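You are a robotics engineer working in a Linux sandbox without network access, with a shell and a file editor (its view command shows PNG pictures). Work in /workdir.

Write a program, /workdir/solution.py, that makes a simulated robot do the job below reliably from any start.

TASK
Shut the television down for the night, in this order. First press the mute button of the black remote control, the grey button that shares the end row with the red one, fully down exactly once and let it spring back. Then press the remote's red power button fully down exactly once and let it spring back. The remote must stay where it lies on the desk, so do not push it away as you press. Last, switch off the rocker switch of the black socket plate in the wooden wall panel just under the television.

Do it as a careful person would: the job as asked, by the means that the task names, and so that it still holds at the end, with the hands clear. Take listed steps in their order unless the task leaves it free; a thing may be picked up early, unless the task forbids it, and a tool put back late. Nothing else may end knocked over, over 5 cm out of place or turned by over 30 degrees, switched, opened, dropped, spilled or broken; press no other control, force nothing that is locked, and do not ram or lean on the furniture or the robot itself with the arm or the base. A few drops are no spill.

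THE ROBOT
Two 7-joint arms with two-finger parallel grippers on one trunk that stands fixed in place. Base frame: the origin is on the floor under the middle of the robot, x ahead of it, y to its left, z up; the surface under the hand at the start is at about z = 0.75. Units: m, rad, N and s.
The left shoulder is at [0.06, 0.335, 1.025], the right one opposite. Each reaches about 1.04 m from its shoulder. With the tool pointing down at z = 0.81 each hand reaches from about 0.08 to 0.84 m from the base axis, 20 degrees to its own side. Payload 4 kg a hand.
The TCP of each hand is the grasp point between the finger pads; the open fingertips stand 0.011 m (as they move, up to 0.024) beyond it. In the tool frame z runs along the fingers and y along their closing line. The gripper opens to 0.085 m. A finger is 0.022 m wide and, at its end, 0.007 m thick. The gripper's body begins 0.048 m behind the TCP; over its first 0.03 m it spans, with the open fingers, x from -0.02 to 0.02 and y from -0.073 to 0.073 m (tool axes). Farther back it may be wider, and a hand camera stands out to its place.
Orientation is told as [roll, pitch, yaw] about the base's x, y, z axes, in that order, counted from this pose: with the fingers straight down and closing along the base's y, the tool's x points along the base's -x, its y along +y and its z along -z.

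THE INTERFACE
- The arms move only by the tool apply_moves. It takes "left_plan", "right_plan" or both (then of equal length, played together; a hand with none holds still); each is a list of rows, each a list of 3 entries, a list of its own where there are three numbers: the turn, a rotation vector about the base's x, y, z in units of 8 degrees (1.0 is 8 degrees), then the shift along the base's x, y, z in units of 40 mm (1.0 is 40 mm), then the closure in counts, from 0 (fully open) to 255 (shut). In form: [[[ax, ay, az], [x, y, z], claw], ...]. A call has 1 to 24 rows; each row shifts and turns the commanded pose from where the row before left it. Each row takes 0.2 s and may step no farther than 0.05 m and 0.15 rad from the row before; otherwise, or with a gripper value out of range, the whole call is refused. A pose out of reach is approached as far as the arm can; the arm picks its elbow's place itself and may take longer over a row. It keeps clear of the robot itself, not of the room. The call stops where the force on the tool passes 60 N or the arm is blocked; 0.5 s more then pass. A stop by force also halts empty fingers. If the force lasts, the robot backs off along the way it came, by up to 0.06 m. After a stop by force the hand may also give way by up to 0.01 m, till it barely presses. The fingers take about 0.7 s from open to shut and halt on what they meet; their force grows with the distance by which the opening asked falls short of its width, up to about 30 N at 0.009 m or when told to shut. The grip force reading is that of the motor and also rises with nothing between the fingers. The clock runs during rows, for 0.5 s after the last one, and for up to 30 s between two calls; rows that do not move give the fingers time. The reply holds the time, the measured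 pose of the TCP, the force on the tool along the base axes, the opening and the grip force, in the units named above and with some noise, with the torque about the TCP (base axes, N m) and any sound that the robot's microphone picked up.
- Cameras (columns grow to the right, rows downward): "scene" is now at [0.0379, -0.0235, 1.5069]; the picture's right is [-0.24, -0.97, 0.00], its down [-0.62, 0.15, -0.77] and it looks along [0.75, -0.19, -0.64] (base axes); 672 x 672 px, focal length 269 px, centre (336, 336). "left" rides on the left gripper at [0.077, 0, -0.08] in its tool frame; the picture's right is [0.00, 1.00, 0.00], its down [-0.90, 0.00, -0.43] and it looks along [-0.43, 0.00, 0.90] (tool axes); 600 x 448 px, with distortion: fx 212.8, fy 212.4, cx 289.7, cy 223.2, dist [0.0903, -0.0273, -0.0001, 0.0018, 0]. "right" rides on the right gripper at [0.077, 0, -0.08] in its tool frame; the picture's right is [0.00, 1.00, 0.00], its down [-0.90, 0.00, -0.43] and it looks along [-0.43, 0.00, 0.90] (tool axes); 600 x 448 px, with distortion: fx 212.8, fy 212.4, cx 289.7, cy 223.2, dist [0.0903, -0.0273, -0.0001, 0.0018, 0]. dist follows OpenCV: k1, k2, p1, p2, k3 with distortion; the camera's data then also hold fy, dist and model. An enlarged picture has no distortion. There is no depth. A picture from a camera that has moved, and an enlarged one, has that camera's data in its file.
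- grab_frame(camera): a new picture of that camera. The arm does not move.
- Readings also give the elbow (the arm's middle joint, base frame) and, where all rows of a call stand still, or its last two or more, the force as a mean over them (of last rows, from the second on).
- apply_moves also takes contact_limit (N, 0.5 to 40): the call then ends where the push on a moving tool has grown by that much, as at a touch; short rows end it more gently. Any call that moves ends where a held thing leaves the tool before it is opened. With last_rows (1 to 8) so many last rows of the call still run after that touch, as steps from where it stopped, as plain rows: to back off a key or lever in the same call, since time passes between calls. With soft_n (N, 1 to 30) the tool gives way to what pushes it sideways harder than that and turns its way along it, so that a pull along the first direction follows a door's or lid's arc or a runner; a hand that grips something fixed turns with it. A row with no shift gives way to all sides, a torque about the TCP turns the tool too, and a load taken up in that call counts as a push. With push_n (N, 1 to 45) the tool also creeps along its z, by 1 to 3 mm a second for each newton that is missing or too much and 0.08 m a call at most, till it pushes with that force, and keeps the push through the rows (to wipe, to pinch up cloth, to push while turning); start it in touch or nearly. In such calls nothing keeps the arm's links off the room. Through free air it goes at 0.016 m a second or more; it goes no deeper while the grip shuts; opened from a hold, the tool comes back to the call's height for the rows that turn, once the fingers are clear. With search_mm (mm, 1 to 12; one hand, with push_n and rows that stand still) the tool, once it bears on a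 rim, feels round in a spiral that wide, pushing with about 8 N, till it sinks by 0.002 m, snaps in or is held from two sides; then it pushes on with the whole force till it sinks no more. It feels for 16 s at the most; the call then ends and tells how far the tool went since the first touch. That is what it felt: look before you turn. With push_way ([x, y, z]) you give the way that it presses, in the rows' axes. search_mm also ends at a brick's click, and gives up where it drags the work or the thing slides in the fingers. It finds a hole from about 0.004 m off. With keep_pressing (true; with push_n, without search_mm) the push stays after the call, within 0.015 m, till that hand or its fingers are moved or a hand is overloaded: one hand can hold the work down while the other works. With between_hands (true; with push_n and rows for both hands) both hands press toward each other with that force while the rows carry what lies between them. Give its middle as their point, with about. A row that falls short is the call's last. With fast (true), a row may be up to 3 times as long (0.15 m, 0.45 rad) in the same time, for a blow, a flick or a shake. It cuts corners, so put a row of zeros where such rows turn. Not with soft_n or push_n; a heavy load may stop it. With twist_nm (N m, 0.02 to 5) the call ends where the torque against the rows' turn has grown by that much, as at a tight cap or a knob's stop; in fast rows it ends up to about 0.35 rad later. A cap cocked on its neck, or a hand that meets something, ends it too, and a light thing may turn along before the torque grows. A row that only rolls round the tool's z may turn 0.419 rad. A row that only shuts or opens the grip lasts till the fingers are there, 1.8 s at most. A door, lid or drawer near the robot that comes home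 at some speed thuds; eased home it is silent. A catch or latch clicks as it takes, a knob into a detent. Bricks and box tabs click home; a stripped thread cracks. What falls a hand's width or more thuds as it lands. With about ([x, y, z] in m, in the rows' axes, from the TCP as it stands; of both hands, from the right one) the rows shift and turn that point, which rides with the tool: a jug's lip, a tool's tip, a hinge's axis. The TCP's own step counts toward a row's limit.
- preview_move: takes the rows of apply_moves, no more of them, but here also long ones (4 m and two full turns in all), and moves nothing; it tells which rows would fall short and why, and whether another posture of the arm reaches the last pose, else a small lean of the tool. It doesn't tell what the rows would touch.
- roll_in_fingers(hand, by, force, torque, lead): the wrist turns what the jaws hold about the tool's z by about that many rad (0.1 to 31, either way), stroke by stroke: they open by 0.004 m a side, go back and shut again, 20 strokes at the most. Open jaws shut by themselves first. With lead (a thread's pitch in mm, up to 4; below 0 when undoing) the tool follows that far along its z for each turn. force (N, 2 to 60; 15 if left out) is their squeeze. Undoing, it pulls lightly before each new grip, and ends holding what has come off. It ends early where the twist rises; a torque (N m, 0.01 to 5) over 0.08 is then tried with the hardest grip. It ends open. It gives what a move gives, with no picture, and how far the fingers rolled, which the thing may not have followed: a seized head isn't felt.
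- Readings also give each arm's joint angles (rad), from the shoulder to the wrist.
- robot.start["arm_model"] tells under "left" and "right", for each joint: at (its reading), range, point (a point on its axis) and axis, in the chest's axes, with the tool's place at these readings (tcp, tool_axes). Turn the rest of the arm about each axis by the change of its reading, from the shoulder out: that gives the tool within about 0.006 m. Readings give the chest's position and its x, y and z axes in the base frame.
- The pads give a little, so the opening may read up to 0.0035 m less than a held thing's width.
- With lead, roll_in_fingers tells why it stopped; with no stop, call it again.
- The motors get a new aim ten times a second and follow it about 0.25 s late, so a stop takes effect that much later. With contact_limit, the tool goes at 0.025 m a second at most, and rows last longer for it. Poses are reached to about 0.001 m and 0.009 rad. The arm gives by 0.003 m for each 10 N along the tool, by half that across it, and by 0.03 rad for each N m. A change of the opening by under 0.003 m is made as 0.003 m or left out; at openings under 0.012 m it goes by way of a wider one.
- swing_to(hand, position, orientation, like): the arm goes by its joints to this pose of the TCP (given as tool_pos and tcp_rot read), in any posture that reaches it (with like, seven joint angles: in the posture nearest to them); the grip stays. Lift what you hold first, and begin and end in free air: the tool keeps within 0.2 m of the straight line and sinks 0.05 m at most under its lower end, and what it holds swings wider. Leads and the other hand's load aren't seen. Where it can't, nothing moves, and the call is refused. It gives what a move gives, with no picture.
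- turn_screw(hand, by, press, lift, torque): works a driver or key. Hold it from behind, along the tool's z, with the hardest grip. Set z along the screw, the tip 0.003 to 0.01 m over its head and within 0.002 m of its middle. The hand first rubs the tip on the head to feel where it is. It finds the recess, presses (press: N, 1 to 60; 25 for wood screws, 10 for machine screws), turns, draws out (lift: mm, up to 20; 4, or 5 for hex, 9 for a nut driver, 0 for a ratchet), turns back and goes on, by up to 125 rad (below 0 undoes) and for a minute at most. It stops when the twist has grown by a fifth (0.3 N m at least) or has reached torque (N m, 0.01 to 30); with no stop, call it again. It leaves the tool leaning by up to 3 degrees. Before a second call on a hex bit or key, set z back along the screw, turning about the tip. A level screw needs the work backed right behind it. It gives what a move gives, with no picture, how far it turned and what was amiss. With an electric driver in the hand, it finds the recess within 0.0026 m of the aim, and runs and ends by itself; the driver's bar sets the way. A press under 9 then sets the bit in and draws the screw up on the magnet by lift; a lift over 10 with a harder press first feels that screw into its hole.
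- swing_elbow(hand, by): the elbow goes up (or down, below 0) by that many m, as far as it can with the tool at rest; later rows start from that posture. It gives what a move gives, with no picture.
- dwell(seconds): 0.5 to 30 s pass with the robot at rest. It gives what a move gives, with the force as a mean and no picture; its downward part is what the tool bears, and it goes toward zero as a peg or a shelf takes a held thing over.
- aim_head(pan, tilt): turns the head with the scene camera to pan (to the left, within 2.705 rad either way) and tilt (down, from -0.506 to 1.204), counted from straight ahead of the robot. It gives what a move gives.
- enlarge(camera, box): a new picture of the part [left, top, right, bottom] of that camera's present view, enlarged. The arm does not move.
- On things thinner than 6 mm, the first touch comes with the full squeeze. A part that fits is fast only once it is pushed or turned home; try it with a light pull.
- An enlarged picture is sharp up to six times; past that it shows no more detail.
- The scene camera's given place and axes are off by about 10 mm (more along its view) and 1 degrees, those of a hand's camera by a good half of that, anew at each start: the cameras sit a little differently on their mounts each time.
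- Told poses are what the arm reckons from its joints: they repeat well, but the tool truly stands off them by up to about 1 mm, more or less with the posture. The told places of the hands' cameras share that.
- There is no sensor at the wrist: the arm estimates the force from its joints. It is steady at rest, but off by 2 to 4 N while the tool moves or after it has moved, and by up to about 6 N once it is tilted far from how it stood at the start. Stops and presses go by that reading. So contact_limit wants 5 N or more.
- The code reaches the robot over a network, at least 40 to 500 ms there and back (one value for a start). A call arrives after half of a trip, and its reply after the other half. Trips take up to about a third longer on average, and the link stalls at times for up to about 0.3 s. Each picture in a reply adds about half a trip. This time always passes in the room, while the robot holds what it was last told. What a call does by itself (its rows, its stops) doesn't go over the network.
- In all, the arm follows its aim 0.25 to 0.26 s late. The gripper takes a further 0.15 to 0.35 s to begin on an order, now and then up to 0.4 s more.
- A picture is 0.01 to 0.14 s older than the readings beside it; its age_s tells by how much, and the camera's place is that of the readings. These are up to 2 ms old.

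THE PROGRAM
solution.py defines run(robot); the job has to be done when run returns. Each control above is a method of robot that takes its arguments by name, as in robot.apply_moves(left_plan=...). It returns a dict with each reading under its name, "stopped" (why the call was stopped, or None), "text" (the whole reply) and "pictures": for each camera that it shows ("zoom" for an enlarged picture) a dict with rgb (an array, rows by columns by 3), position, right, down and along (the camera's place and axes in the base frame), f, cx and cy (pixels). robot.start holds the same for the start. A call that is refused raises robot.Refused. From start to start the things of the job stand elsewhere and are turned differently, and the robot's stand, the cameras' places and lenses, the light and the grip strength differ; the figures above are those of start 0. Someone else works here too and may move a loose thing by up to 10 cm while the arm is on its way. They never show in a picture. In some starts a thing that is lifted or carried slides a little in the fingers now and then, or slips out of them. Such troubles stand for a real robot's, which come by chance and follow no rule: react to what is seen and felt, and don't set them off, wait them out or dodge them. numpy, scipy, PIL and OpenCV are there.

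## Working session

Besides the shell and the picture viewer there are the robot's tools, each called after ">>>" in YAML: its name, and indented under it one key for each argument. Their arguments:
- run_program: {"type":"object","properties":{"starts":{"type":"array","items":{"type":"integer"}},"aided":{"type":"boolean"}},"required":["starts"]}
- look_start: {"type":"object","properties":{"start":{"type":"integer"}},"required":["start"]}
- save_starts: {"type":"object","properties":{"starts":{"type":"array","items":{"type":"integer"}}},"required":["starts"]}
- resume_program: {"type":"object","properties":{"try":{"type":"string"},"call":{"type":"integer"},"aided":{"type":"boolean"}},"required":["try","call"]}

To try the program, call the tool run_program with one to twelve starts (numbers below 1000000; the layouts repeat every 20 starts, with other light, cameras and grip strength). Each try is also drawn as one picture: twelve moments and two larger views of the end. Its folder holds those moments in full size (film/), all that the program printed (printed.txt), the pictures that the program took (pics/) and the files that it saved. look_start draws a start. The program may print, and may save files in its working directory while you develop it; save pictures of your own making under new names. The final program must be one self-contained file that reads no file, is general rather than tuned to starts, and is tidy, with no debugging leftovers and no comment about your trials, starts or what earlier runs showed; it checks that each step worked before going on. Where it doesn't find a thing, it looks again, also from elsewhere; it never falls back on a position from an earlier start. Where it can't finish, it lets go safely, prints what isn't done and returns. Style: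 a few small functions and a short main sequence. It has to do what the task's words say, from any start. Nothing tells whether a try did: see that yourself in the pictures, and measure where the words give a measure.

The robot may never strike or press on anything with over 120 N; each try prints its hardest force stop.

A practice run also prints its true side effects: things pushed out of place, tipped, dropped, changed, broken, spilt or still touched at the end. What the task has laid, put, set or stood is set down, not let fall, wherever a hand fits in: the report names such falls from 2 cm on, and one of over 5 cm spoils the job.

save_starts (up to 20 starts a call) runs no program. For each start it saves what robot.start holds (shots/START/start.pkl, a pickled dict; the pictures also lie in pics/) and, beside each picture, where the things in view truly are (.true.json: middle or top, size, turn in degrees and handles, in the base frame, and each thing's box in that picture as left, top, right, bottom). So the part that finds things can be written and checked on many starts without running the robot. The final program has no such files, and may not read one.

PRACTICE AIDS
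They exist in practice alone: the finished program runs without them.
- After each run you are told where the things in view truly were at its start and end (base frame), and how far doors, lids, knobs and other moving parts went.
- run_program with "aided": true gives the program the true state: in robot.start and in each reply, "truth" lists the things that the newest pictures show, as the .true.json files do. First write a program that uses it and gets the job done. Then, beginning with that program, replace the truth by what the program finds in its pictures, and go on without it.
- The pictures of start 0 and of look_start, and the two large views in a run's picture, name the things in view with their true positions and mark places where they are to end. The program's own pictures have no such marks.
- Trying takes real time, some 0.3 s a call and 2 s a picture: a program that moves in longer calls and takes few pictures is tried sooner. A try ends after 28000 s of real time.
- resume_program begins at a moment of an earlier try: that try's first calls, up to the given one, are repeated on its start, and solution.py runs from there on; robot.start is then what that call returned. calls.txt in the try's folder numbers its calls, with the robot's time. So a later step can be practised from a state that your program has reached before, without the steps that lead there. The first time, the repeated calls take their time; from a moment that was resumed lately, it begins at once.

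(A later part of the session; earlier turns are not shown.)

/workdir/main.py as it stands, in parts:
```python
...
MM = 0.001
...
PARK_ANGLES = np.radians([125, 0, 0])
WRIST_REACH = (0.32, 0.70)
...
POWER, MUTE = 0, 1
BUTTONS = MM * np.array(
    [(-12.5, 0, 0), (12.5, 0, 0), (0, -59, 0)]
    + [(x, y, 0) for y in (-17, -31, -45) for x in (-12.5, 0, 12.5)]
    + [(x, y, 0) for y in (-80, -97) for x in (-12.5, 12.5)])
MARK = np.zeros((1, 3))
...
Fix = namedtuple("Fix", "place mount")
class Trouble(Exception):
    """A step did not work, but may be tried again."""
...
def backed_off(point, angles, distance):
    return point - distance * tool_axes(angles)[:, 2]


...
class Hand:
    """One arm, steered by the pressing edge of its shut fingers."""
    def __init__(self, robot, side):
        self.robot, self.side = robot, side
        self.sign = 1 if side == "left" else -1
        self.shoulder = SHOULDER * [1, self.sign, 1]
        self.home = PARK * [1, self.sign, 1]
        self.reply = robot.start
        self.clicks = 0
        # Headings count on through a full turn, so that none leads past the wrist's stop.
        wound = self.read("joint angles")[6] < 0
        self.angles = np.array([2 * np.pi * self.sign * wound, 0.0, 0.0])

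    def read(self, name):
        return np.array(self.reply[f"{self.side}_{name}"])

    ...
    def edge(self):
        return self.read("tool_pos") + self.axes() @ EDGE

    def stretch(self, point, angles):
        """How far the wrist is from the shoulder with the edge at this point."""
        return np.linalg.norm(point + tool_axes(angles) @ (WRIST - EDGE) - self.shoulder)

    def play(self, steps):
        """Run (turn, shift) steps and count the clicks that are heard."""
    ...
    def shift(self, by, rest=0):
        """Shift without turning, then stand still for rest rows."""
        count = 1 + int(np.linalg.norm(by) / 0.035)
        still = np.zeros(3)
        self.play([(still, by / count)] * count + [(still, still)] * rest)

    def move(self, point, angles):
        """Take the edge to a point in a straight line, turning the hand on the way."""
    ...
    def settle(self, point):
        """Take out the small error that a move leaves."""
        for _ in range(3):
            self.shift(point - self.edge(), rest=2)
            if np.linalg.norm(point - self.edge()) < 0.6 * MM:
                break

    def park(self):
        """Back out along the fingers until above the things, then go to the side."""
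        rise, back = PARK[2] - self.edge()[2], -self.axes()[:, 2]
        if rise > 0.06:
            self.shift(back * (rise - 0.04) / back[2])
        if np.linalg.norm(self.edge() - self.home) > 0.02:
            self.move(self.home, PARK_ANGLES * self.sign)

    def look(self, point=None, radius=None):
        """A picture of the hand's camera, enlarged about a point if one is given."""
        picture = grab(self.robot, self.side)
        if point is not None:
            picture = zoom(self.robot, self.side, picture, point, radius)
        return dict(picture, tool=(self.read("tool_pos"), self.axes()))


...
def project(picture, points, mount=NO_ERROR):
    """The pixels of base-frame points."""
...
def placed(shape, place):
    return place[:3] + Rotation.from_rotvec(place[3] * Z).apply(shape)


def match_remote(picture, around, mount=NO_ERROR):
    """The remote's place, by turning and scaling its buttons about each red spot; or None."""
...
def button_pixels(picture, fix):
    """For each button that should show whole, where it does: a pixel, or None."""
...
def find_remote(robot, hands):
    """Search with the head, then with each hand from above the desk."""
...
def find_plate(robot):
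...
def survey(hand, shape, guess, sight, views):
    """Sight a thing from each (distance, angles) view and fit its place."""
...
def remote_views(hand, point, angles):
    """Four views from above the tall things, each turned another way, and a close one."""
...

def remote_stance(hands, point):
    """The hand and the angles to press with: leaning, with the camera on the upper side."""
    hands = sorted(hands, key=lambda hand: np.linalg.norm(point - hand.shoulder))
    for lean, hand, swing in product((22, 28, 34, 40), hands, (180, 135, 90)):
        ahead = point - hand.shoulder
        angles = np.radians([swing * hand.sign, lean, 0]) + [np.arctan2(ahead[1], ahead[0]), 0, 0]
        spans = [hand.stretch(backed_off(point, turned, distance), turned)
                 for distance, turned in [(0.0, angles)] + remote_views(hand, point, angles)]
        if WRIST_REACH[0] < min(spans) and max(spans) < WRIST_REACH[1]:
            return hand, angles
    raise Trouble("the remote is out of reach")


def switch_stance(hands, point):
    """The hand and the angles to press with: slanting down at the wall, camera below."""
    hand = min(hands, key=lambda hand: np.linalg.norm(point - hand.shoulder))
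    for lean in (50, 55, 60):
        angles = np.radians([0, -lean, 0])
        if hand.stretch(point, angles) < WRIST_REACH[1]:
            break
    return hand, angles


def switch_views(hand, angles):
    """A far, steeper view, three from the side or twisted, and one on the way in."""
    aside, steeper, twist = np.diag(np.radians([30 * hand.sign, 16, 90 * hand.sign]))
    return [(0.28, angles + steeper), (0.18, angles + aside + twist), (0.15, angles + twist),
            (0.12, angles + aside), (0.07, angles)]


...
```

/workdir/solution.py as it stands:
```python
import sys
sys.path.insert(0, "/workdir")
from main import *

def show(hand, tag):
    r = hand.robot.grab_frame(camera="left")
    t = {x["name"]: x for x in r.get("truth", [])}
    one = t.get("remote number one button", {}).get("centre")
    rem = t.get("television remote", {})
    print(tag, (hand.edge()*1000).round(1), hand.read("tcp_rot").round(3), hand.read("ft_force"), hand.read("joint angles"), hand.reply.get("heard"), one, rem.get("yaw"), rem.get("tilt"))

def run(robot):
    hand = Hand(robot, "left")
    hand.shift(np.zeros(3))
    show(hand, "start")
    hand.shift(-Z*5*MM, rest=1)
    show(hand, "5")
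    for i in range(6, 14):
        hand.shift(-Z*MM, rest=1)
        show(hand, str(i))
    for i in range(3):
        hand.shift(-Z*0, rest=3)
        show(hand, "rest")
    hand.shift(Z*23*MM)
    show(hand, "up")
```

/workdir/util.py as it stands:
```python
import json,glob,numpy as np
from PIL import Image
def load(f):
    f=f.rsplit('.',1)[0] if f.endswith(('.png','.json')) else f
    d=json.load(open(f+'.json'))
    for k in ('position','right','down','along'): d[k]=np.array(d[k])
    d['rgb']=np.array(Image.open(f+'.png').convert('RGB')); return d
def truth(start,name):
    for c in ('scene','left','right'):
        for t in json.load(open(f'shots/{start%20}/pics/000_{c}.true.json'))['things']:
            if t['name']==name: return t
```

>>> resume_program:
  try: "016_start47"
  call: 28
  aided: true

```text
start 47: the program ran to its end; ended at 67 s after 28 calls; force stops 0; side effects: none; picture: runs/018_start47/film.png
truly, at the start (base frame, m): spare socket switch middle [0.991, -0.153, 0.814], turned to 14.0 degrees (shut 0.0, open 14.0); television remote middle [0.307, -0.053, 0.759], turned -6.0 degrees; teaspoon middle [0.505, -0.35, 0.757], turned 98.0 degrees; teaspoon middle [0.55, -0.345, 0.757], turned 94.0 degrees; spray bottle middle [0.665, 0.314, 0.853], turned -165.0 degrees; mug middle [0.65, -0.285, 0.792], turned -140.0 degrees; coaster middle [0.38, -0.32, 0.753], turned -78.0 degrees; tea caddy lid middle [0.637, -0.515, 0.791], turned to -0.0 degrees (shut 0.0, open 100.0); used tea bag middle [0.495, -0.525, 0.759]; tea bag dish middle [0.495, -0.525, 0.758], turned -90.0 degrees; tea caddy middle [0.64, -0.515, 0.768], turned -90.0 degrees; mug middle [0.61, -0.145, 0.792], turned -125.0 degrees; remote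 number nine button middle [0.322, -0.035, 0.769], slid to -0.0 (shut 0.0, open 0.002); middle desk drawer middle [0.47, 0.148, 0.628], slid to 0.0 (shut 0.0, open 0.35); remote channel up button middle [0.318, -0.07, 0.769], slid to -0.0 (shut 0.0, open 0.002); remote channel down button middle [0.316, -0.087, 0.769], slid to -0.0 (shut 0.0, open 0.002)
truly, at the end (base frame, m): remote power button middle [0.301, 0.012, 0.769], slid to -0.0 (shut 0.0, open 0.002); spare socket switch middle [0.991, -0.153, 0.814], turned to 14.0 degrees (shut 0.0, open 14.0); television remote middle [0.307, -0.052, 0.759], turned -6.0 degrees; remote number three button middle [0.324, -0.007, 0.769], slid to -0.0 (shut 0.0, open 0.002); remote number two button middle [0.312, -0.006, 0.769], slid to -0.0 (shut 0.0, open 0.002); remote number one button middle [0.299, -0.005, 0.769], slid to -0.0 (shut 0.0, open 0.002); remote number six button middle [0.323, -0.021, 0.769], slid to -0.0 (shut 0.0, open 0.002); remote number five button middle [0.311, -0.02, 0.769], slid to -0.0 (shut 0.0, open 0.002); remote number four button middle [0.298, -0.019, 0.769], slid to -0.0 (shut 0.0, open 0.002); remote number nine button middle [0.322, -0.035, 0.769], slid to -0.0 (shut 0.0, open 0.002); remote number eight button middle [0.309, -0.034, 0.769], slid to -0.0 (shut 0.0, open 0.002); remote number seven button middle [0.297, -0.033, 0.769], slid to -0.0 (shut 0.0, open 0.002); remote number zero button middle [0.308, -0.048, 0.769], slid to -0.0 (shut 0.0, open 0.002); remote channel up button middle [0.318, -0.07, 0.769], slid to -0.0 (shut 0.0, open 0.002); remote volume up button middle [0.293, -0.067, 0.769], slid to -0.0 (shut 0.0, open 0.002); remote channel down button middle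 [0.316, -0.087, 0.769], slid to -0.0 (shut 0.0, open 0.002)
truly, parts that move: spare socket switch turns from 0 (shut) to 14 (open) degrees: 14 at the start, 14 to 14 on the way, 14 at the end; tea caddy lid turns from 0 (shut) to 100 (open) degrees: -0 at the start, -0 to -0 on the way, -0 at the end; remote number nine button slides from 0 (shut) to 2 (open) mm: -0 at the start, -0 to -0 on the way, -0 at the end; middle desk drawer slides from 0 (shut) to 350 (open) mm: 0 at the start, 0 to 0 on the way, 0 at the end; remote channel up button slides from 0 (shut) to 2 (open) mm: -0 at the start, -0 to -0 on the way, -0 at the end; remote channel down button slides from 0 (shut) to 2 (open) mm: -0 at the start, -0 to -0 on the way, -0 at the end; remote power button slides from 0 (shut) to 2 (open) mm: -0 at the start, -0 to -0 on the way, -0 at the end; remote number three button slides from 0 (shut) to 2 (open) mm: -0 at the start, -0 to -0 on the way, -0 at the end
start [325.2  10.7 776.7] [-0.004  0.386  1.475] [ 1.3  0.4 -0.2] [ 0.415  0.588 -0.295  2.185 -0.744  0.241  1.731] None [0.299, -0.005, 0.769] -6.0 0
5 [325.5  10.7 771.4] [-0.002  0.386  1.476] [ 0.3 -0.5  0.6] [ 0.405  0.606 -0.311  2.187 -0.749  0.222  1.742] None [0.299, -0.005, 0.769] -6.0 0
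6 [325.5  10.5 770.9] [-0.004  0.386  1.475] [ 0.5 -0.7  1.4] [ 0.403  0.607 -0.314  2.187 -0.75   0.218  1.744] None [0.299, -0.005, 0.769] -6.0 0
7 [325.4  10.6 769.9] [-0.002  0.386  1.475] [ 0.6 -0.5  2. ] [ 0.401  0.611 -0.318  2.187 -0.75   0.215  1.745] click [0.299, -0.005, 0.769] -6.0 0
8 [325.3  10.5 769.1] [-0.004  0.386  1.475] [ 0.6 -0.7  2.4] [ 0.4    0.614 -0.321  2.189 -0.752  0.211  1.747] None [0.299, -0.005, 0.769] -6.0 0
9 [325.3  10.6 768.9] [-0.004  0.386  1.475] [ 0.6 -0.7  3.1] [ 0.398  0.614 -0.321  2.189 -0.752  0.209  1.747] None [0.299, -0.005, 0.769] -6.0 0
10 [325.3  10.6 768.7] [-0.004  0.386  1.475] [ 0.4 -0.3  5.8] [ 0.396  0.616 -0.323  2.189 -0.752  0.208  1.749] None [0.299, -0.005, 0.769] -6.0 0
11 [325.4  10.6 768.6] [-0.004  0.388  1.475] [0.2 0.3 8. ] [ 0.396  0.616 -0.325  2.189 -0.752  0.208  1.749] None [0.299, -0.005, 0.769] -6.0 0
12 [325.5  10.5 768.6] [-0.004  0.388  1.473] [ 0.   0.7 10.5] [ 0.394  0.616 -0.325  2.189 -0.752  0.206  1.749] None [0.3, -0.005, 0.769] -6.0 0
13 [325.7  10.5 768.6] [-0.006  0.388  1.473] [-0.3  1.  12.9] [ 0.394  0.618 -0.326  2.189 -0.752  0.204  1.751] None [0.3, -0.005, 0.769] -6.0 0
rest [325.8  10.3 768.6] [-0.006  0.388  1.473] [-0.2  0.9 12.8] [ 0.394  0.618 -0.326  2.189 -0.752  0.204  1.751] None [0.3, -0.005, 0.769] -6.0 0
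rest [325.8  10.3 768.6] [-0.006  0.388  1.473] [-0.1  0.7 12.6] [ 0.394  0.618 -0.328  2.189 -0.752  0.204  1.751] None [0.3, -0.005, 0.769] -6.0 0
rest [325.9  10.2 768.6] [-0.006  0.388  1.473] [ 0.   0.6 12.6] [ 0.393  0.618 -0.328  2.189 -0.752  0.204  1.751] None [0.3, -0.005, 0.769] -6.0 0
up [325.3  11.2 787. ] [-0.004  0.388  1.475] [ 1.2 -0.4 -0.5] [ 0.431  0.557 -0.272  2.182 -0.724  0.276  1.702] None [0.299, -0.005, 0.769] -6.0 0
```

```bash
cd /workdir && ls -t *.py | head -20; cat tv.py; ls runs | tail -60 | tr '\n' ' '; ls runs/017_start47 runs/012*; grep -l "toggle\|lit" runs/*/*.py 2>/dev/null | tail
```

```text
solution.py
main.py
t9.py
t10.py
tv.py
t8.py
t7.py
t6.py
t5.py
t2.py
t4.py
t3.py
util.py
t1.py
model.py
ex1.py
mont.py
base.py
summ.py
import sys,glob,numpy as np
from PIL import Image
from util import truth
for d in sorted(glob.glob('runs/*_start*')):
    if len(sys.argv)>1 and d[5:8]<sys.argv[1]: continue
    n=int(d.split('start')[1].split('_')[0]); out=[]
    for f in sorted(glob.glob(d+'/film/*.png')):
        a=np.array(Image.open(f).convert('RGB')).astype(float)
        out.append(int(((a[...,2]>1.5*a[...,0]+15)).mean()*1000))
    t=truth(n,'television remote'); sw=truth(n,'spare socket switch')
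    p=open(d+'/printed.txt').read()
    c=np.array(t['centre']); h=t['yaw']+90
    print(d[5:],'P' if 'power' in p.replace('the power','') else '-',out[-6:],c[:2],'head',(h+180)%360-180, 'sw',sw and sw['centre'][:2])
002_start1 003_start1 004_start0 005_start11 005_start15 005_start17 005_start18 005_start19 005_start2 006_start11 006_start17 006_start18 006_start19 007_start17 007_start18 008_start12 008_start13 008_start17 008_start18 009_start23 009_start24 009_start25 009_start26 009_start27 009_start28 010_start12 010_start25 011_start12 012_start12 013_start12 014_start12 015_start29 015_start30 015_start34 015_start44 015_start45 015_start46 016_start20 016_start21 016_start22 016_start36 016_start43 016_start47 016_start48 017_start47 018_start47 runs/012_start12:
calls.txt
film
film.png
pics
printed.txt
solution.py

runs/017_start47:
calls.txt
film
film.png
pics
printed.txt
solution.py
runs/015_start44/solution.py
runs/015_start45/solution.py
runs/015_start46/solution.py
runs/016_start20/solution.py
runs/016_start21/solution.py
runs/016_start22/solution.py
runs/016_start36/solution.py
runs/016_start43/solution.py
runs/016_start47/solution.py
runs/016_start48/solution.py
```

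```bash
cd /workdir && for r in 011 012 013 014; do echo "=== $r"; tail -n 45 runs/${r}_start12/solution.py | cut -c1-170; echo '--'; head -c 1500 runs/${r}_start12/printed.txt; head -3 runs/${r}_start12/calls.txt; done
```

```text
=== 011
        finally:
            for hand in hands:
                hand.park()


def run(robot):
    hands = [Hand(robot, "left"), Hand(robot, "right")]
    buttons = [("mute", MUTE), ("power", POWER)]
    try:
        for hand in hands:
            hand.park()
        attempt(robot, hands, lambda: work_remote(robot, hands, buttons), 4)
        attempt(robot, hands, lambda: work_switch(robot, hands), 2)
    except (Trouble, robot.Refused) as trouble:
        undone = [f"the {name} button" for name, _ in buttons] + ["the socket switch"]
        print(f"not done: {', '.join(undone)} ({trouble})")


def tv(robot):
    r = robot.grab_frame(camera="scene")
    a = r["pictures"]["scene"]["rgb"].astype(float)
    return ("ON" if (a[..., 2] > 1.5 * a[..., 0] + 15).mean() > 0.01 else "off") + ("*" if r.get("heard") else "")


def run(robot):
    hands = [Hand(robot, "left"), Hand(robot, "right")]
    for hand in hands:
        hand.angles = PARK_ANGLES * hand.sign
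    guess = find_remote(robot, hands)
    hand, angles = remote_stance(hands, guess[:3])
    fix = survey(hand, BUTTONS, guess, sight_remote, remote_views(hand, guess[:3], angles))
    print("place", fix.place.round(4), tv(robot))
    for depth, step, hold in ((12.5, 2, 0), (11, 2, 4), (15, 0.7, 0), (15, 2, 3), (15, 0.7, 2), (18, 2, 2), (12.5, 2, 3)):
        hover(hand, fix, angles, POWER)
        log = [tv(robot)]
        def note():
            log.append(f"[{hand.reply.get('heard') or ''} {hand.read('ft_force')[2]:.0f}N {(hand.edge() * 1000 % 100).round(1)} {tv(robot)}]")
        hand.shift(-Z * depth * MM, step=step * MM, rest=2)
        note()
        for _ in range(hold):
            hand.shift(0 * Z, rest=5)
            note()
        hand.shift(Z * 0.03, step=4 * MM)
        note()
        print(depth, step, *log)
--
place [0.3789 0.1128 0.772  4.9846] ON
12.5 2 ON [click 12N [76.4 25.4 68.9] off] [ 1N [76.3 25.4 95.6] off]
11 2 off [click 7N [75.8 25.1 69. ] ON] [ 7N [75.8 25.1 69. ] ON] [ 7N [75.8 25.1 69. ] ON] [ 7N [75.8 25.1 69. ] ON] [ 7N [75.8 25.1 69. ] ON] [ 2N [76.1 25.4 97.5] ON]
15 0.7 ON [click 18N [77.3 25.2 68.6] off] [ 0N [77.  26.1 92.8] off]
15 2 off [click 13N [76.6 26.3 68.7] ON] [ 13N [76.7 26.1 68.7] ON] [ 13N [76.6 25.9 68.7] ON] [ 13N [76.6 25.9 68.7] ON] [ 1N [75.7 25.6 94.2] off]
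15 0.7 off [click 18N [76.8 25.1 68.7] ON] [ 18N [77.  24.9 68.7] ON] [ 18N [77.1 24.8 68.7] ON] [ 1N [76.4 25.4 93.1] ON]
18 2 ON [click 22N [76.2 25.1 68.7] off] [ 21N [76.5 24.9 68.7] off] [ 21N [76.7 24.8 68.7] off] [ 2N [76.3 25.2 91.4] off]
Traceback (most recent call last):
  File "solution.py", line 575, in run
    hover(hand, fix, angles, POWER)
    ~~~~~^^^^^^^^^^^^^^^^^^^^^^^^^^
  File "solution.py", line 488, in hover
    confirm_remote(hand, fix)
    ~~~~~~~~~~~~~~^^^^^^^^^^^
  File "solution.py", line 481, in confirm_remote
    raise Trouble("the remote has been moved")
<run_path>.Trouble: the remote has been moved
1 4.6 s apply_moves
2 6.3 s apply_moves
3 11.8 s apply_moves
=== 012
        undone = [f"the {name} button" for name, _ in buttons] + ["the socket switch"]
        print(f"not done: {', '.join(undone)} ({trouble})")


def tv(robot):
    r = robot.grab_frame(camera="scene")
    a = r["pictures"]["scene"]["rgb"].astype(float)
    return (a[..., 2] > 1.5 * a[..., 0] + 15).mean() > 0.01


def refit(hand, fix, angles):
    hand.move(backed_off(fix.place[:3], angles, 0.09), angles)
    picture = hand.look()
    pixels = {i: p for i, p in button_pixels(picture, fix).items() if p is not None}
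    def res(v):
        pl = fix.place + [v[0], v[1], 0, v[2]]
        return np.append((project(picture, placed(BUTTONS, pl)[list(pixels)], fix.mount) - list(pixels.values())).ravel(), v[2] * 20)
    v = least_squares(res, np.zeros(3), x_scale=0.01).x
    return Fix(fix.place + [v[0], v[1], 0, v[2]], fix.mount)


def run(robot):
    hands = [Hand(robot, "left"), Hand(robot, "right")]
    for hand in hands:
        hand.angles = PARK_ANGLES * hand.sign
    guess = find_remote(robot, hands)
    hand, angles = remote_stance(hands, guess[:3])
    fix = survey(hand, BUTTONS, guess, sight_remote, remote_views(hand, guess[:3], angles))
    state = tv(robot)
    for depth, up in ((14, 1.0), (14, 4), (14, 40), (12, 4), (12, 40)):
        log = []
        for i in range(12):
            if i % 3 == 0:
                fix = refit(hand, fix, angles)
            top = placed(BUTTONS[POWER], fix.place) + MM * Rotation.from_rotvec(angles[0] * Z).apply(X)
            hand.move(top + 12 * MM * Z, angles)
            hand.settle(top + 6 * MM * Z)
            hand.clicks = 0
            hand.shift(-Z * depth * MM, step=2 * MM, rest=3)
            force, mid = hand.read("ft_force")[2], tv(robot)
            hand.shift(Z * (0.03 if up > 2 else 0.014), step=up * MM)
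            end = tv(robot)
            log.append(f"{force:.0f}{'' if mid != state else 'D'}{'' if end == mid else 'U'}{'' if hand.clicks == 1 else 'c%d' % hand.clicks}")
            state = end
        print(depth, up, *log, fix.place.round(4))
--
14 1.0 15D 14 15 16 17 15 14 14 14 14 15 15 [0.3779 0.1111 0.772  4.9754]
14 4 13 14 13 13 13U 14 17 13 14 14D 14 14 [0.3775 0.1113 0.772  4.9751]
14 40 13 14 13U 13 12 13 14 13 14 16 14 14 [0.3732 0.1151 0.772  4.9938]
12 4 9 9 8 8 7 9 8 10 7 8 8 10 [0.3713 0.1153 0.772  4.9987]
12 40 9 9 9D 9 7 10 9 8 10 9 7 10 [0.3705 0.1162 0.772  5.0046]
1 4.6 s apply_moves
2 6.3 s apply_moves
3 11.8 s apply_moves
=== 013


def refit(hand, fix, angles):
    hand.move(backed_off(fix.place[:3], angles, 0.09), angles)
    picture = hand.look()
    pixels = {i: p for i, p in button_pixels(picture, fix).items() if p is not None}
    def res(v):
        pl = fix.place + [v[0], v[1], 0, v[2]]
        return np.append((project(picture, placed(BUTTONS, pl)[list(pixels)], fix.mount) - list(pixels.values())).ravel(), v[2] * 20)
    v = least_squares(res, np.zeros(3), x_scale=0.01).x
    return Fix(fix.place + [v[0], v[1], 0, v[2]], fix.mount)


def run(robot):
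    hands = [Hand(robot, "left"), Hand(robot, "right")]
    for hand in hands:
        hand.angles = PARK_ANGLES * hand.sign
    guess = find_remote(robot, hands)
    hand, angles = remote_stance(hands, guess[:3])
    fix = survey(hand, BUTTONS, guess, sight_remote, remote_views(hand, guess[:3], angles))
    state = [tv(robot)]
    top = placed(BUTTONS[POWER], fix.place) + MM * Rotation.from_rotvec(angles[0] * Z).apply(X)
    hand.move(top + 12 * MM * Z, angles)
    hand.settle(top + 3 * MM * Z)
    z = lambda: hand.edge()[2] * 1000 - 700
    def step(dz, look=True):
        hand.shift(Z * dz * MM, step=2 * MM, rest=1)
        now = tv(robot) if look else state[0]
        out = f"{z():.1f}/{hand.read('ft_force')[2]:.0f}" + (f"<{hand.reply['heard']}>" if hand.reply.get("heard") else "") + ("T" if now != state[0] else "")
        state[0] = now
        return out
    log = []
    while hand.read("ft_force")[2] < 7:
        log.append(step(-0.35, z() < 71.6))
    print("down", *log)
    for h in (69.3, 69.6, 69.9, 70.2, 70.5, 70.8, 71.2):
        log, total = [], 0
        while z() < h:
            log.append(step(0.4, False)); total += 0.4
        print("up to", h, log[-1], step(0), "down", step(-total))
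    hand.shift(6 * MM * Z)
    d = -6 * MM * Z
    hand.play([(0 * Z, d / 3)] * 3 + [(0 * Z, 0 * Z)] * 2 + [(0 * Z, -d / 3)] * 3 + [(0 * Z, 0 * Z)] * 2 + [(0 * Z, d / 3)] * 3 + [(0 * Z, 0 * Z)] * 2)
    print("double", repr(hand.reply.get("heard")), [l for l in hand.reply["text"].split("\n") if "click" in l], tv(robot) != state[0])
    hand.shift(0.05 * Z)
--
down 75.0/2 75.0/2 73.7/2 73.7/2 73.7/2 72.8/2 72.8/2 72.8/2 72.0/1 72.5/0 71.5/1 71.6/1 71.5/1 70.8/2 70.8/2 70.8/2 70.5/3<click>T 70.5/3 70.0/4 70.0/4 69.5/4 69.2/4 69.2/4 69.2/5 69.2/5 69.1/7
up to 69.3 69.7/4 69.7/4 down 69.1/6
up to 69.6 69.7/4 69.7/4 down 69.1/7
up to 69.9 70.2/4 70.2/4 down 69.1/7
up to 70.2 70.7/3 70.6/3 down 69.1/6T
up to 70.5 70.7/3 70.7/3 down 68.9/6
up to 70.8 71.2/3 71.1/3 down 69.0/6<click>T
up to 71.2 72.5/2 72.4/2 down 69.1/6<click>
double 'click, click' ['heard: click, click'] False
1 4.6 s apply_moves
2 6.3 s apply_moves
3 11.8 s apply_moves
=== 014
        return np.append((project(picture, placed(BUTTONS, pl)[list(pixels)], fix.mount) - list(pixels.values())).ravel(), v[2] * 20)
    v = least_squares(res, np.zeros(3), x_scale=0.01).x
    return Fix(fix.place + [v[0], v[1], 0, v[2]], fix.mount)


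def run(robot):
    hands = [Hand(robot, "left"), Hand(robot, "right")]
    for hand in hands:
        hand.angles = PARK_ANGLES * hand.sign
    guess = find_remote(robot, hands)
    hand, angles = remote_stance(hands, guess[:3])
    fix = survey(hand, BUTTONS, guess, sight_remote, remote_views(hand, guess[:3], angles))
    print(hand.side, np.degrees(angles))
    state = [tv(robot)]
    O = 0 * Z
    def toggled():
        now = tv(robot); t = now != state[0]; state[0] = now
        return t
    def clicks():
        return str(hand.reply.get("heard")).count("click")
    def over():
        top = placed(BUTTONS[POWER], fix.place) + MM * Rotation.from_rotvec(angles[0] * Z).apply(X)
        hand.move(top + 7 * MM * Z, angles)
        hand.settle(top + 6 * MM * Z)
    over()
    hand.shift(-15 * MM * Z, step=2 * MM, rest=2)
    toggled()
    log = ""
    for i in range(40):
        hand.play([(O, 3 * MM * Z), (O, O), (O, -3 * MM * Z), (O, O)] * 2)
        log += ("T" if toggled() else ".") + "c" * clicks()
    print("wiggle under load", log, hand.read("ft_force"), hand.edge())
    hand.shift(0.03 * Z)
    toggled()
    for name, rows, depth in (("quick", 1, 13), ("medium", 3, 13)):
        log = ""
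        for i in range(60):
            if i % 4 == 0:
                fix = refit(hand, fix, angles)
            over()
            hand.play([(O, -depth * MM * Z / rows)] * rows + [(O, O)] * 2)
            log += ("." if toggled() else "D") + ("" if clicks() == 1 else str(clicks()))
            hand.play([(O, 0.025 * Z)])
            log += ("U" if toggled() else "") + "c" * clicks()
        print(name, log, fix.place.round(4))
--
left [52.11024794 22.          0.        ]
wiggle under load ........................................ [-1.8  0.4 15.9] [0.37700906 0.1251895  0.7686299 ]
quick ............................................................ [0.3612 0.1269 0.7719 5.0594]
medium ........U.D............D........D...................D........ [0.3388 0.145  0.7719 5.1068]
1 4.6 s apply_moves
2 6.3 s apply_moves
3 11.8 s apply_moves
```

```bash
cd /workdir && cat > harness.py <<'E'
import sys
sys.path.insert(0, "/workdir")
import main
from main import *
O = np.zeros(3)

def tv(robot):
    r = robot.grab_frame(camera="scene")
    a = r["pictures"]["scene"]["rgb"].astype(float)
    return (a[..., 2] > 1.5 * a[..., 0] + 15).mean() > 0.01

def refit(hand, fix, angles):
    hand.move(backed_off(fix.place[:3], angles, 0.09), angles)
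    picture = hand.look()
    place = match_remote(picture, placed(BUTTONS, fix.place).mean(0), fix.mount)
    if place is not None:
        ray = place[:3] - picture["position"]
        place = place + np.append(ray * (fix.place[2] - place[2]) / ray[2], 0.0)
        place[3] = fix.place[3] + (place[3] - fix.place[3] + np.pi) % (2 * np.pi) - np.pi
        fix = Fix(place, fix.mount)
    pixels = {i: p for i, p in button_pixels(picture, fix).items() if p is not None}
    def res(v):
        pl = fix.place + [v[0], v[1], 0, v[2]]
        return np.append((project(picture, placed(BUTTONS, pl)[list(pixels)], fix.mount) - list(pixels.values())).ravel(), v[2] * 2)
    v = least_squares(res, np.zeros(3), x_scale=0.01).x
    return Fix(fix.place + [v[0], v[1], 0, v[2]], fix.mount)

def begin(robot, parked=False):
    hands = [Hand(robot, "left"), Hand(robot, "right")]
    for hand in hands:
        if parked:
            hand.angles = PARK_ANGLES * hand.sign
        else:
            hand.park()
    guess = find_remote(robot, hands)
    hand, angles = remote_stance(hands, guess[:3])
    fix = survey(hand, BUTTONS, guess, sight_remote, remote_views(hand, guess[:3], angles))
    return hand, angles, fix

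def over(hand, fix, angles, button, height=6):
    top = placed(BUTTONS[button], fix.place) + MM * Rotation.from_rotvec(angles[0] * Z).apply(X)
    hand.move(top + 12 * MM * Z, angles)
    hand.settle(top + height * MM * Z)
E
cat > solution.py <<'E'
import sys
sys.path.insert(0, "/workdir")
from harness import *

def run(robot):
    hand, angles, fix = begin(robot, True)
    fix = refit(hand, fix, angles)
    for name, height, steps in [("q13", 6, [13]), ("q8", 6, [8]), ("q8 low", 1.5, [8]), ("2x6.5", 6, [6.5, 6.5]), ("3x4.3", 6, [4.33] * 3), ("q10 3", 3, [10]), ("q13", 6, [13])]:
        for i in range(4):
            button = (MUTE, POWER)[i % 2]
            over(hand, fix, angles, button, height)
            j = hand.read("joint angles")
            hand.clicks = 0
            hand.play([(O, -s * MM * Z) for s in steps] + [(O, O)] * 3)
            z, f, dj = hand.edge()[2], hand.read("ft_force"), hand.read("joint angles") - j
            hand.shift(0.023 * Z)
            new = refit(hand, fix, angles)
            d = (new.place - fix.place) * 1000
            fix = new
            print(name, button, hand.clicks, round(z * 1000, 1), f, "slide", d[:2].round(1), "j", j.round(2) if i == 0 else "", (dj * 1000).round())
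E
```

```text
(no output)
```

>>> resume_program:
  try: "016_start47"
  call: 5

```text
start 47: the program crashed; ended at 47 s after 25 calls; force stops 1, the hardest at 60 N; side effects: none; picture: runs/019_start47/film.png
truly, at the start (base frame, m): spare socket switch middle [0.991, -0.153, 0.814], turned to 14.0 degrees (shut 0.0, open 14.0); television remote middle [0.307, -0.053, 0.759], turned -6.0 degrees; teaspoon middle [0.505, -0.35, 0.757], turned 98.0 degrees; teaspoon middle [0.55, -0.345, 0.757], turned 94.0 degrees; spray bottle middle [0.665, 0.314, 0.853], turned -165.0 degrees; mug middle [0.65, -0.285, 0.792], turned -140.0 degrees; coaster middle [0.38, -0.32, 0.753], turned -78.0 degrees; tea caddy lid middle [0.637, -0.515, 0.791], turned to -0.0 degrees (shut 0.0, open 100.0); used tea bag middle [0.495, -0.525, 0.759]; tea bag dish middle [0.495, -0.525, 0.758], turned -90.0 degrees; tea caddy middle [0.64, -0.515, 0.768], turned -90.0 degrees; mug middle [0.61, -0.145, 0.792], turned -125.0 degrees; remote number nine button middle [0.322, -0.035, 0.769], slid to -0.0 (shut 0.0, open 0.002); middle desk drawer middle [0.47, 0.148, 0.628], slid to 0.0 (shut 0.0, open 0.35); remote channel up button middle [0.318, -0.07, 0.769], slid to -0.0 (shut 0.0, open 0.002); remote channel down button middle [0.316, -0.087, 0.769], slid to -0.0 (shut 0.0, open 0.002)
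truly, at the end (base frame, m): remote mute button middle [0.337, 0.007, 0.769], slid to -0.0 (shut 0.0, open 0.002); remote power button middle [0.313, 0.011, 0.769], slid to -0.0 (shut 0.0, open 0.002); spare socket switch middle [0.991, -0.153, 0.814], turned to 14.0 degrees (shut 0.0, open 14.0); television remote middle [0.314, -0.053, 0.759], turned -10.0 degrees; remote number two button middle [0.322, -0.007, 0.769], slid to -0.0 (shut 0.0, open 0.002); remote number one button middle [0.31, -0.005, 0.769], slid to -0.0 (shut 0.0, open 0.002); remote number three button middle [0.334, -0.01, 0.769], slid to -0.0 (shut 0.0, open 0.002); remote number five button middle [0.32, -0.021, 0.769], slid to -0.0 (shut 0.0, open 0.002); remote number four button middle [0.307, -0.019, 0.769], slid to -0.0 (shut 0.0, open 0.002); remote number six button middle [0.332, -0.023, 0.769], slid to -0.0 (shut 0.0, open 0.002); remote number eight button middle [0.317, -0.035, 0.769], slid to -0.0 (shut 0.0, open 0.002); remote number seven button middle [0.305, -0.033, 0.769], slid to -0.0 (shut 0.0, open 0.002); remote number nine button middle [0.329, -0.037, 0.769], slid to -0.0 (shut 0.0, open 0.002); remote number zero button middle [0.315, -0.049, 0.769], slid to -0.0 (shut 0.0, open 0.002); remote volume up button middle [0.298, -0.067, 0.769], slid to -0.0 (shut 0.0, open 0.002); remote channel up button middle [0.323, -0.072, 0.769], slid to -0.0 (shut 0.0, open 0.002)
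truly, parts that move: spare socket switch turns from 0 (shut) to 14 (open) degrees: 14 at the start, 14 to 14 on the way, 14 at the end; tea caddy lid turns from 0 (shut) to 100 (open) degrees: -0 at the start, -0 to -0 on the way, -0 at the end; remote number nine button slides from 0 (shut) to 2 (open) mm: -0 at the start, -0 to -0 on the way, -0 at the end; middle desk drawer slides from 0 (shut) to 350 (open) mm: 0 at the start, 0 to 0 on the way, 0 at the end; remote channel up button slides from 0 (shut) to 2 (open) mm: -0 at the start, -0 to -0 on the way, -0 at the end; remote channel down button slides from 0 (shut) to 2 (open) mm: -0 at the start, -0 to -0 on the way, -0 at the end; remote mute button slides from 0 (shut) to 2 (open) mm: -0 at the start, -0 to -0 on the way, -0 at the end; remote power button slides from 0 (shut) to 2 (open) mm: -0 at the start, -0 to -0 on the way, -0 at the end
   view 5 [16, 16, 16, 16, 16] [ 313.2   10.5  771.1 6190.9] 0.21
Traceback (most recent call last):
  File "solution.py", line 14, in run
    hand.play([(O, -s * MM * Z) for s in steps] + [(O, O)] * 3)
    ~~~~~~~~~^^^^^^^^^^^^^^^^^^^^^^^^^^^^^^^^^^^^^^^^^^^^^^^^^^
  File "/workdir/main.py", line 102, in play
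    raise Trouble(f"the {self.side} hand was stopped: {self.reply['stopped']}")
main.Trouble: the left hand was stopped: stopped in row 3 (left hand): the force on the tool passed its limit at 60 N (the readings are from after the stop); the commanded pose is now the measured one
```

```bash
cd /workdir && tail -8 runs/019_start47/calls.txt; cat > solution.py <<'E'
import sys
sys.path.insert(0, "/workdir")
from harness import *

def run(robot):
    hand = Hand(robot, "left")
    print(robot.start["text"][:1800])
    rows = [[[0,0,0],[0,0,-13/40],255]] + [[[0,0,0],[0,0,0],255]] * 3
    print(robot.preview_move(left_plan=rows)["text"])
    r = robot.apply_moves(left_plan=rows)
    print(r["text"][:2500])
    print(r.keys())
E
```

```text
23 39.0 s enlarge
24 40.2 s apply_moves
25 40.5 s grab_frame
26 42.1 s apply_moves
27 43.4 s apply_moves
28 44.8 s apply_moves
29 46.1 s apply_moves
30 47.3 s apply_moves
```

>>> resume_program:
  try: "019_start47"
  call: 29

```text
start 47: the program ran to its end; ended at 48 s after 2 calls; force stops 0; side effects: remote mute is still touched; picture: runs/020_start47/film.png
truly, at the start (base frame, m): spare socket switch middle [0.991, -0.153, 0.814], turned to 14.0 degrees (shut 0.0, open 14.0); television remote middle [0.307, -0.053, 0.759], turned -6.0 degrees; teaspoon middle [0.505, -0.35, 0.757], turned 98.0 degrees; teaspoon middle [0.55, -0.345, 0.757], turned 94.0 degrees; spray bottle middle [0.665, 0.314, 0.853], turned -165.0 degrees; mug middle [0.65, -0.285, 0.792], turned -140.0 degrees; coaster middle [0.38, -0.32, 0.753], turned -78.0 degrees; tea caddy lid middle [0.637, -0.515, 0.791], turned to -0.0 degrees (shut 0.0, open 100.0); used tea bag middle [0.495, -0.525, 0.759]; tea bag dish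 middle [0.495, -0.525, 0.758], turned -90.0 degrees; tea caddy middle [0.64, -0.515, 0.768], turned -90.0 degrees; mug middle [0.61, -0.145, 0.792], turned -125.0 degrees; remote number nine button middle [0.322, -0.035, 0.769], slid to -0.0 (shut 0.0, open 0.002); middle desk drawer middle [0.47, 0.148, 0.628], slid to 0.0 (shut 0.0, open 0.35); remote channel up button middle [0.318, -0.07, 0.769], slid to -0.0 (shut 0.0, open 0.002); remote channel down button middle [0.316, -0.087, 0.769], slid to -0.0 (shut 0.0, open 0.002)
truly, at the end (base frame, m): spare socket switch middle [0.991, -0.153, 0.814], turned to 14.0 degrees (shut 0.0, open 14.0); television remote middle [0.307, -0.052, 0.759], turned -6.0 degrees; middle desk drawer middle [0.47, 0.148, 0.628], slid to 0.0 (shut 0.0, open 0.35); mug middle [0.61, -0.145, 0.792], turned -125.0 degrees; coaster middle [0.38, -0.32, 0.753], turned -78.0 degrees; used tea bag middle [0.495, -0.525, 0.759]; tea bag dish middle [0.495, -0.525, 0.758], turned -90.0 degrees; teaspoon middle [0.505, -0.35, 0.757], turned 98.0 degrees; teaspoon middle [0.55, -0.345, 0.757], turned 94.0 degrees; mug middle [0.65, -0.285, 0.792], turned -140.0 degrees; tea caddy lid middle [0.637, -0.515, 0.791], turned to -0.0 degrees (shut 0.0, open 100.0)
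truly, parts that move: spare socket switch turns from 0 (shut) to 14 (open) degrees: 14 at the start, 14 to 14 on the way, 14 at the end; tea caddy lid turns from 0 (shut) to 100 (open) degrees: -0 at the start, -0 to -0 on the way, -0 at the end; remote number nine button slides from 0 (shut) to 2 (open) mm: -0 at the start, -0 to -0 on the way, -0 at the end; middle desk drawer slides from 0 (shut) to 350 (open) mm: 0 at the start, 0 to 0 on the way, 0 at the end; remote channel up button slides from 0 (shut) to 2 (open) mm: -0 at the start, -0 to -0 on the way, -0 at the end; remote channel down button slides from 0 (shut) to 2 (open) mm: -0 at the start, -0 to -0 on the way, -0 at the end
clock: 46.1
left_tool_pos: [0.3253, 0.0086, 0.803]
left_tcp_rot: [-0.004, 0.386, 1.471]
left_ft_force: [1.7, 0.2, 0.0]
left_mean force: [1.63, 0.17, -0.04]
left_wrist_torque: [-0.04, 0.06, 0.03]
left_width: 0.0
left_finger_force: 20.4
left_joint angles: [0.419, 0.59, -0.295, 2.182, -0.742, 0.243, 1.731]
left_elbow: [0.2751, 0.2409, 1.3761]
right_tool_pos: [0.3068, -0.5107, 1.0829]
right_tcp_rot: [-0.002, 0.003, -2.183]
right_ft_force: [-0.7, 0.2, -0.6]
right_mean force: [-0.71, 0.2, -0.51]
right_wrist_torque: [0.11, -0.12, -0.03]
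right_width: 0.0
right_finger_force: 20.0
right_joint angles: [-0.077, -0.026, 0.553, 1.765, 0.01, 1.401, 1.585]
right_elbow: [0.0519, -0.3359, 1.4451]
left joints allow a turn about the tool's z of: [3.316, -5.236]
chest position: [-0.0001, 0.0001, 1.0247]
chest axes: [[1.0, 0.0, 0.0], [0.0, 1.0, 0.0], [0.0, 0.0, 1.0]]
head pan, tilt: [0.0, 0.798]
every row is in reach
clock: 47.9
left_tool_pos: [0.3253, 0.0085, 0.7949]
left_tcp_rot: [-0.005, 0.389, 1.471]
left_ft_force: [-0.2, 0.3, 10.9]
left_mean force: [-0.4, 0.41, 10.8]
left_wrist_torque: [0.03, -0.04, 0.13]
left_width: 0.0
left_finger_force: 14.9
left_joint angles: [0.391, 0.618, -0.33, 2.189, -0.752, 0.204, 1.752]
left_elbow: [0.2861, 0.2429, 1.369]
right_tool_pos: [0.3066, -0.5107, 1.083]
right_tcp_rot: [-0.002, 0.003, -2.183]
right_ft_force: [-0.5, 0.4, -1.0]
right_mean force: [-0.57, 0.47, -0.88]
right_wrist_torque: [0.09, -0.1, 0.0]
right_width: 0.0
right_finger_force: 20.4
right_joint angles: [-0.077, -0.026, 0.553, 1.765, 0.01, 1.401, 1.585]
right_elbow: [0.0519, -0.3359, 1.4451]
left joints allow a turn about the tool's z of: [3.316, -5.411]
chest position: [-0.0002, 0.0001, 1.0247]
chest axes: [[1.0, 0.0, 0.0001], [0.0, 1.0, 0.0], [-0.0001, 0.0, 1.0]]
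head pan, tilt: [0.0, 0.798]
heard: click
dict_keys(['stopped', 'text', 'clock', 'left_tool_pos', 'left_tcp_rot', 'left_ft_force', 'left_mean force', 'left_wrist_torque', 'left_width', 'left_finger_force', 'left_joint angles', 'left_elbow', 'right_tool_pos', 'right_tcp_rot', 'right_ft_force', 'right_mean force', 'right_wrist_torque', 'right_width', 'right_finger_force', 'right_joint angles', 'right_elbow', "left joints allow a turn about the tool's z of", 'chest position', 'chest axes', 'head pan, tilt', 'heard', 'pictures'])
```

```bash
cd /workdir && cat > solution.py <<'E'
import sys
sys.path.insert(0, "/workdir")
from harness import *

def run(robot):
    hand, angles, fix = begin(robot, True)
    fix = refit(hand, fix, angles)
    for rel in (30, -25, 10, 4, 0):
        log = []
        for i in range(10):
            angles = np.array([fix.place[3] - 2 * np.pi + np.radians(90 + rel), angles[1], 0])
            button = (MUTE, POWER)[i % 2]
            over(hand, fix, angles, button, 6)
            j = hand.read("joint angles")
            hand.clicks = 0
            tag = ""
            try:
                hand.play([(O, -13 * MM * Z)] + [(O, O)] * 3)
            except Trouble:
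                tag = "STOP"
            z, f = hand.edge()[2], hand.read("ft_force")
            hand.shift(0.023 * Z)
            new = refit(hand, fix, angles)
            d = (new.place - fix.place) * 1000
            fix = new
            log.append(f"[{hand.clicks} {z*1000-760:.1f} {f[2]:.0f}N {d[0]:.1f},{d[1]:.1f}{tag}]")
        print(rel, j.round(2), fix.place.round(3), *log)
E
```

```text
(no output)
```

>>> resume_program:
  try: "016_start47"
  call: 5

```text
start 47: the program ran to its end; ended at 497 s after 379 calls; force stops 0; side effects: none; picture: runs/021_start47/film.png
truly, at the start (base frame, m): spare socket switch middle [0.991, -0.153, 0.814], turned to 14.0 degrees (shut 0.0, open 14.0); television remote middle [0.307, -0.053, 0.759], turned -6.0 degrees; teaspoon middle [0.505, -0.35, 0.757], turned 98.0 degrees; teaspoon middle [0.55, -0.345, 0.757], turned 94.0 degrees; spray bottle middle [0.665, 0.314, 0.853], turned -165.0 degrees; mug middle [0.65, -0.285, 0.792], turned -140.0 degrees; coaster middle [0.38, -0.32, 0.753], turned -78.0 degrees; tea caddy lid middle [0.637, -0.515, 0.791], turned to -0.0 degrees (shut 0.0, open 100.0); used tea bag middle [0.495, -0.525, 0.759]; tea bag dish middle [0.495, -0.525, 0.758], turned -90.0 degrees; tea caddy middle [0.64, -0.515, 0.768], turned -90.0 degrees; mug middle [0.61, -0.145, 0.792], turned -125.0 degrees; remote number nine button middle [0.322, -0.035, 0.769], slid to -0.0 (shut 0.0, open 0.002); middle desk drawer middle [0.47, 0.148, 0.628], slid to 0.0 (shut 0.0, open 0.35); remote channel up button middle [0.318, -0.07, 0.769], slid to -0.0 (shut 0.0, open 0.002); remote channel down button middle [0.316, -0.087, 0.769], slid to -0.0 (shut 0.0, open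 0.002)
truly, at the end (base frame, m): remote mute button middle [0.322, 0.034, 0.769], slid to -0.0 (shut 0.0, open 0.002); remote power button middle [0.297, 0.036, 0.769], slid to -0.0 (shut 0.0, open 0.002); spare socket switch middle [0.991, -0.153, 0.814], turned to 14.0 degrees (shut 0.0, open 14.0); television remote middle [0.305, -0.028, 0.759], turned -4.0 degrees; remote number one button middle [0.296, 0.019, 0.769], slid to -0.0 (shut 0.0, open 0.002); remote number two button middle [0.308, 0.018, 0.769], slid to -0.0 (shut 0.0, open 0.002); remote number three button middle [0.321, 0.017, 0.769], slid to -0.0 (shut 0.0, open 0.002); remote number four button middle [0.295, 0.005, 0.769], slid to -0.0 (shut 0.0, open 0.002); remote number five button middle [0.307, 0.004, 0.769], slid to -0.0 (shut 0.0, open 0.002); remote number six button middle [0.32, 0.003, 0.769], slid to -0.0 (shut 0.0, open 0.002); remote number seven button middle [0.294, -0.009, 0.769], slid to -0.0 (shut 0.0, open 0.002); remote number eight button middle [0.306, -0.01, 0.769], slid to -0.0 (shut 0.0, open 0.002); remote number nine button middle [0.319, -0.011, 0.769], slid to -0.0 (shut 0.0, open 0.002); remote number zero button middle [0.305, -0.024, 0.769], slid to -0.0 (shut 0.0, open 0.002); remote volume up button middle [0.291, -0.044, 0.769], slid to -0.0 (shut 0.0, open 0.002); remote channel up button middle [0.316, -0.045, 0.769], slid to -0.0 (shut 0.0, open 0.002)
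truly, parts that move: spare socket switch turns from 0 (shut) to 14 (open) degrees: 14 at the start, 14 to 14 on the way, 14 at the end; tea caddy lid turns from 0 (shut) to 100 (open) degrees: -0 at the start, -0 to -0 on the way, -0 at the end; remote number nine button slides from 0 (shut) to 2 (open) mm: -0 at the start, -0 to -0 on the way, -0 at the end; middle desk drawer slides from 0 (shut) to 350 (open) mm: 0 at the start, 0 to 0 on the way, 0 at the end; remote channel up button slides from 0 (shut) to 2 (open) mm: -0 at the start, -0 to -0 on the way, -0 at the end; remote channel down button slides from 0 (shut) to 2 (open) mm: -0 at the start, -0 to -0 on the way, -0 at the end; remote mute button slides from 0 (shut) to 2 (open) mm: -0 at the start, -0 to 2 on the way, -0 at the end; remote power button slides from 0 (shut) to 2 (open) mm: -0 at the start, -0 to 2 on the way, -0 at the end
   view 5 [16, 16, 16, 16, 16] [ 313.2   10.4  771.1 6180.4] 0.21
30 [ 0.36  0.6  -0.62  2.37 -1.09 -0.25  1.41] [0.311 0.017 0.771 6.199] [1 8.5 11N -0.3,0.9] [1 8.4 11N -0.1,0.3] [1 8.5 12N -0.5,0.7] [1 8.6 13N -0.1,0.1] [1 8.7 10N -0.4,0.2] [1 8.3 13N -0.1,0.3] [1 8.6 13N -0.5,1.6] [1 8.4 12N -0.1,0.5] [1 8.4 13N -0.1,1.5] [1 8.6 12N 0.2,0.7]
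-25 [ 0.63  0.58  0.03  2.14 -0.85  0.54  2.22] [0.308 0.021 0.771 6.214] [1 8.4 12N -1.7,0.9] [1 8.4 10N -0.2,0.1] [1 8.5 11N 0.2,1.3] [1 8.5 12N -0.2,0.3] [1 8.4 12N -0.3,-0.1] [1 8.5 13N -0.5,0.5] [1 8.5 12N -0.5,0.1] [1 8.5 13N -0.2,0.5] [1 8.5 11N 0.4,-0.1] [1 8.4 11N -0.0,0.3]
10 [ 0.7   0.51 -0.    2.35 -1.59  0.26  2.3 ] [0.307 0.024 0.771 6.221] [1 8.6 10N 0.2,0.3] [1 8.5 14N -0.3,0.0] [1 8.6 12N 0.3,0.4] [1 8.3 16N -0.8,0.1] [1 8.6 10N 1.1,0.4] [1 8.6 14N -1.6,0.5] [1 8.6 12N -0.4,0.3] [1 8.5 11N -0.4,0.7] [1 8.5 11N 0.6,0.6] [1 8.5 12N 0.3,0.0]
4 [ 0.67  0.51 -0.01  2.34 -1.43  0.29  2.26] [0.305 0.031 0.771 6.238] [1 8.6 11N -1.1,0.7] [1 8.5 13N 0.5,0.9] [1 8.7 10N -1.1,0.8] [1 8.4 13N -0.2,0.6] [1 8.6 12N -0.5,0.9] [1 8.4 12N -0.2,0.7] [1 8.5 13N 0.6,0.5] [1 8.5 14N -0.6,1.1] [1 8.5 13N 0.1,0.5] [1 8.5 13N -0.1,0.1]
0 [ 0.52  0.52 -0.16  2.34 -1.35  0.23  2.26] [0.309 0.035 0.771 6.209] [1 8.6 12N 0.1,1.3] [1 8.4 12N -0.3,0.6] [1 8.3 14N -1.0,0.2] [1 8.3 15N -0.2,0.7] [1 8.5 10N -0.8,0.6] [1 8.6 12N 0.1,0.4] [1 8.6 11N 0.4,0.7] [1 8.3 14N -0.3,0.3] [1 8.6 13N -0.2,0.2] [1 7.3 12N 6.8,-1.2]
```

```bash
cd /workdir && python3 - <<'E'
s=open('main.py').read()
old=s[s.index('def remote_stance('):s.index('def switch_stance(')]
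new='''def aslant(heading, yaw):
    """The nearest heading with the edge across the buttons: along their sides it can skid."""
    offset = (heading - yaw) % (np.pi / 2)
    return heading - offset + np.clip(offset, *np.radians([15, 75]))


def remote_stance(hands, place):
    """The hand and the angles to press with: leaning, with the camera on the upper side."""
    point = place[:3]
    hands = sorted(hands, key=lambda hand: np.linalg.norm(point - hand.shoulder))
    for lean, hand, swing in product(np.radians([22, 28, 34, 40]), hands, np.radians([180, 135, 90])):
        ahead = point - hand.shoulder
        heading = np.arctan2(ahead[1], ahead[0]) + swing * hand.sign
        angles = np.array([aslant(heading, place[3]), lean, 0.0])
        spans = [hand.stretch(backed_off(point, turned, distance), turned)
                 for distance, turned in [(0.0, angles)] + remote_views(hand, point, angles)]
        if WRIST_REACH[0] < min(spans) and max(spans) < WRIST_REACH[1]:
            return hand, angles
    raise Trouble("the remote is out of reach")


'''
s=s.replace(old,new).replace("remote_stance(hands, guess[:3])","remote_stance(hands, guess)")
open('main.py','w').write(s)
h=open('harness.py').read().replace("remote_stance(hands, guess[:3])","remote_stance(hands, guess)")
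open('harness.py','w').write(h)
E
cat > solution.py <<'E'
import sys
sys.path.insert(0, "/workdir")
from harness import *

def run(robot):
    hands = [Hand(robot, "left"), Hand(robot, "right")]
    for hand in hands:
        hand.angles = PARK_ANGLES * hand.sign
    guess = find_plate(robot)
    hand, angles = switch_stance(hands, guess[:3])
    fix = survey(hand, MARK, guess, sight_mark, switch_views(hand, angles))
    mark = fix.place[:3]
    for name, turn in (("parallel", (0, 0, 0)), ("aslant", (6, 0, -10))):
        a = angles + np.radians(turn)
        log = []
        for i in range(50):
            dz = (-2, -25)[i % 2] * MM
            hand.clicks = 0
            hand.move(mark - 15 * MM * X + dz * Z, a)
            hand.settle(mark - 7 * MM * X + dz * Z)
            free, tag = hand.read("ft_force"), ""
            try:
                hand.shift(X * 14 * MM, rest=3)
            except Trouble:
                tag = "STOP"
            f, e = free - hand.read("ft_force"), (hand.edge() - mark) * 1000
            hand.shift(-X * 0.023)
            log.append(f"[{hand.clicks} {f[0]:.0f} {e[0]:.1f},{e[1]:.1f}{tag}]")
        print(name, *log)
E
```

```text
(no output)
```

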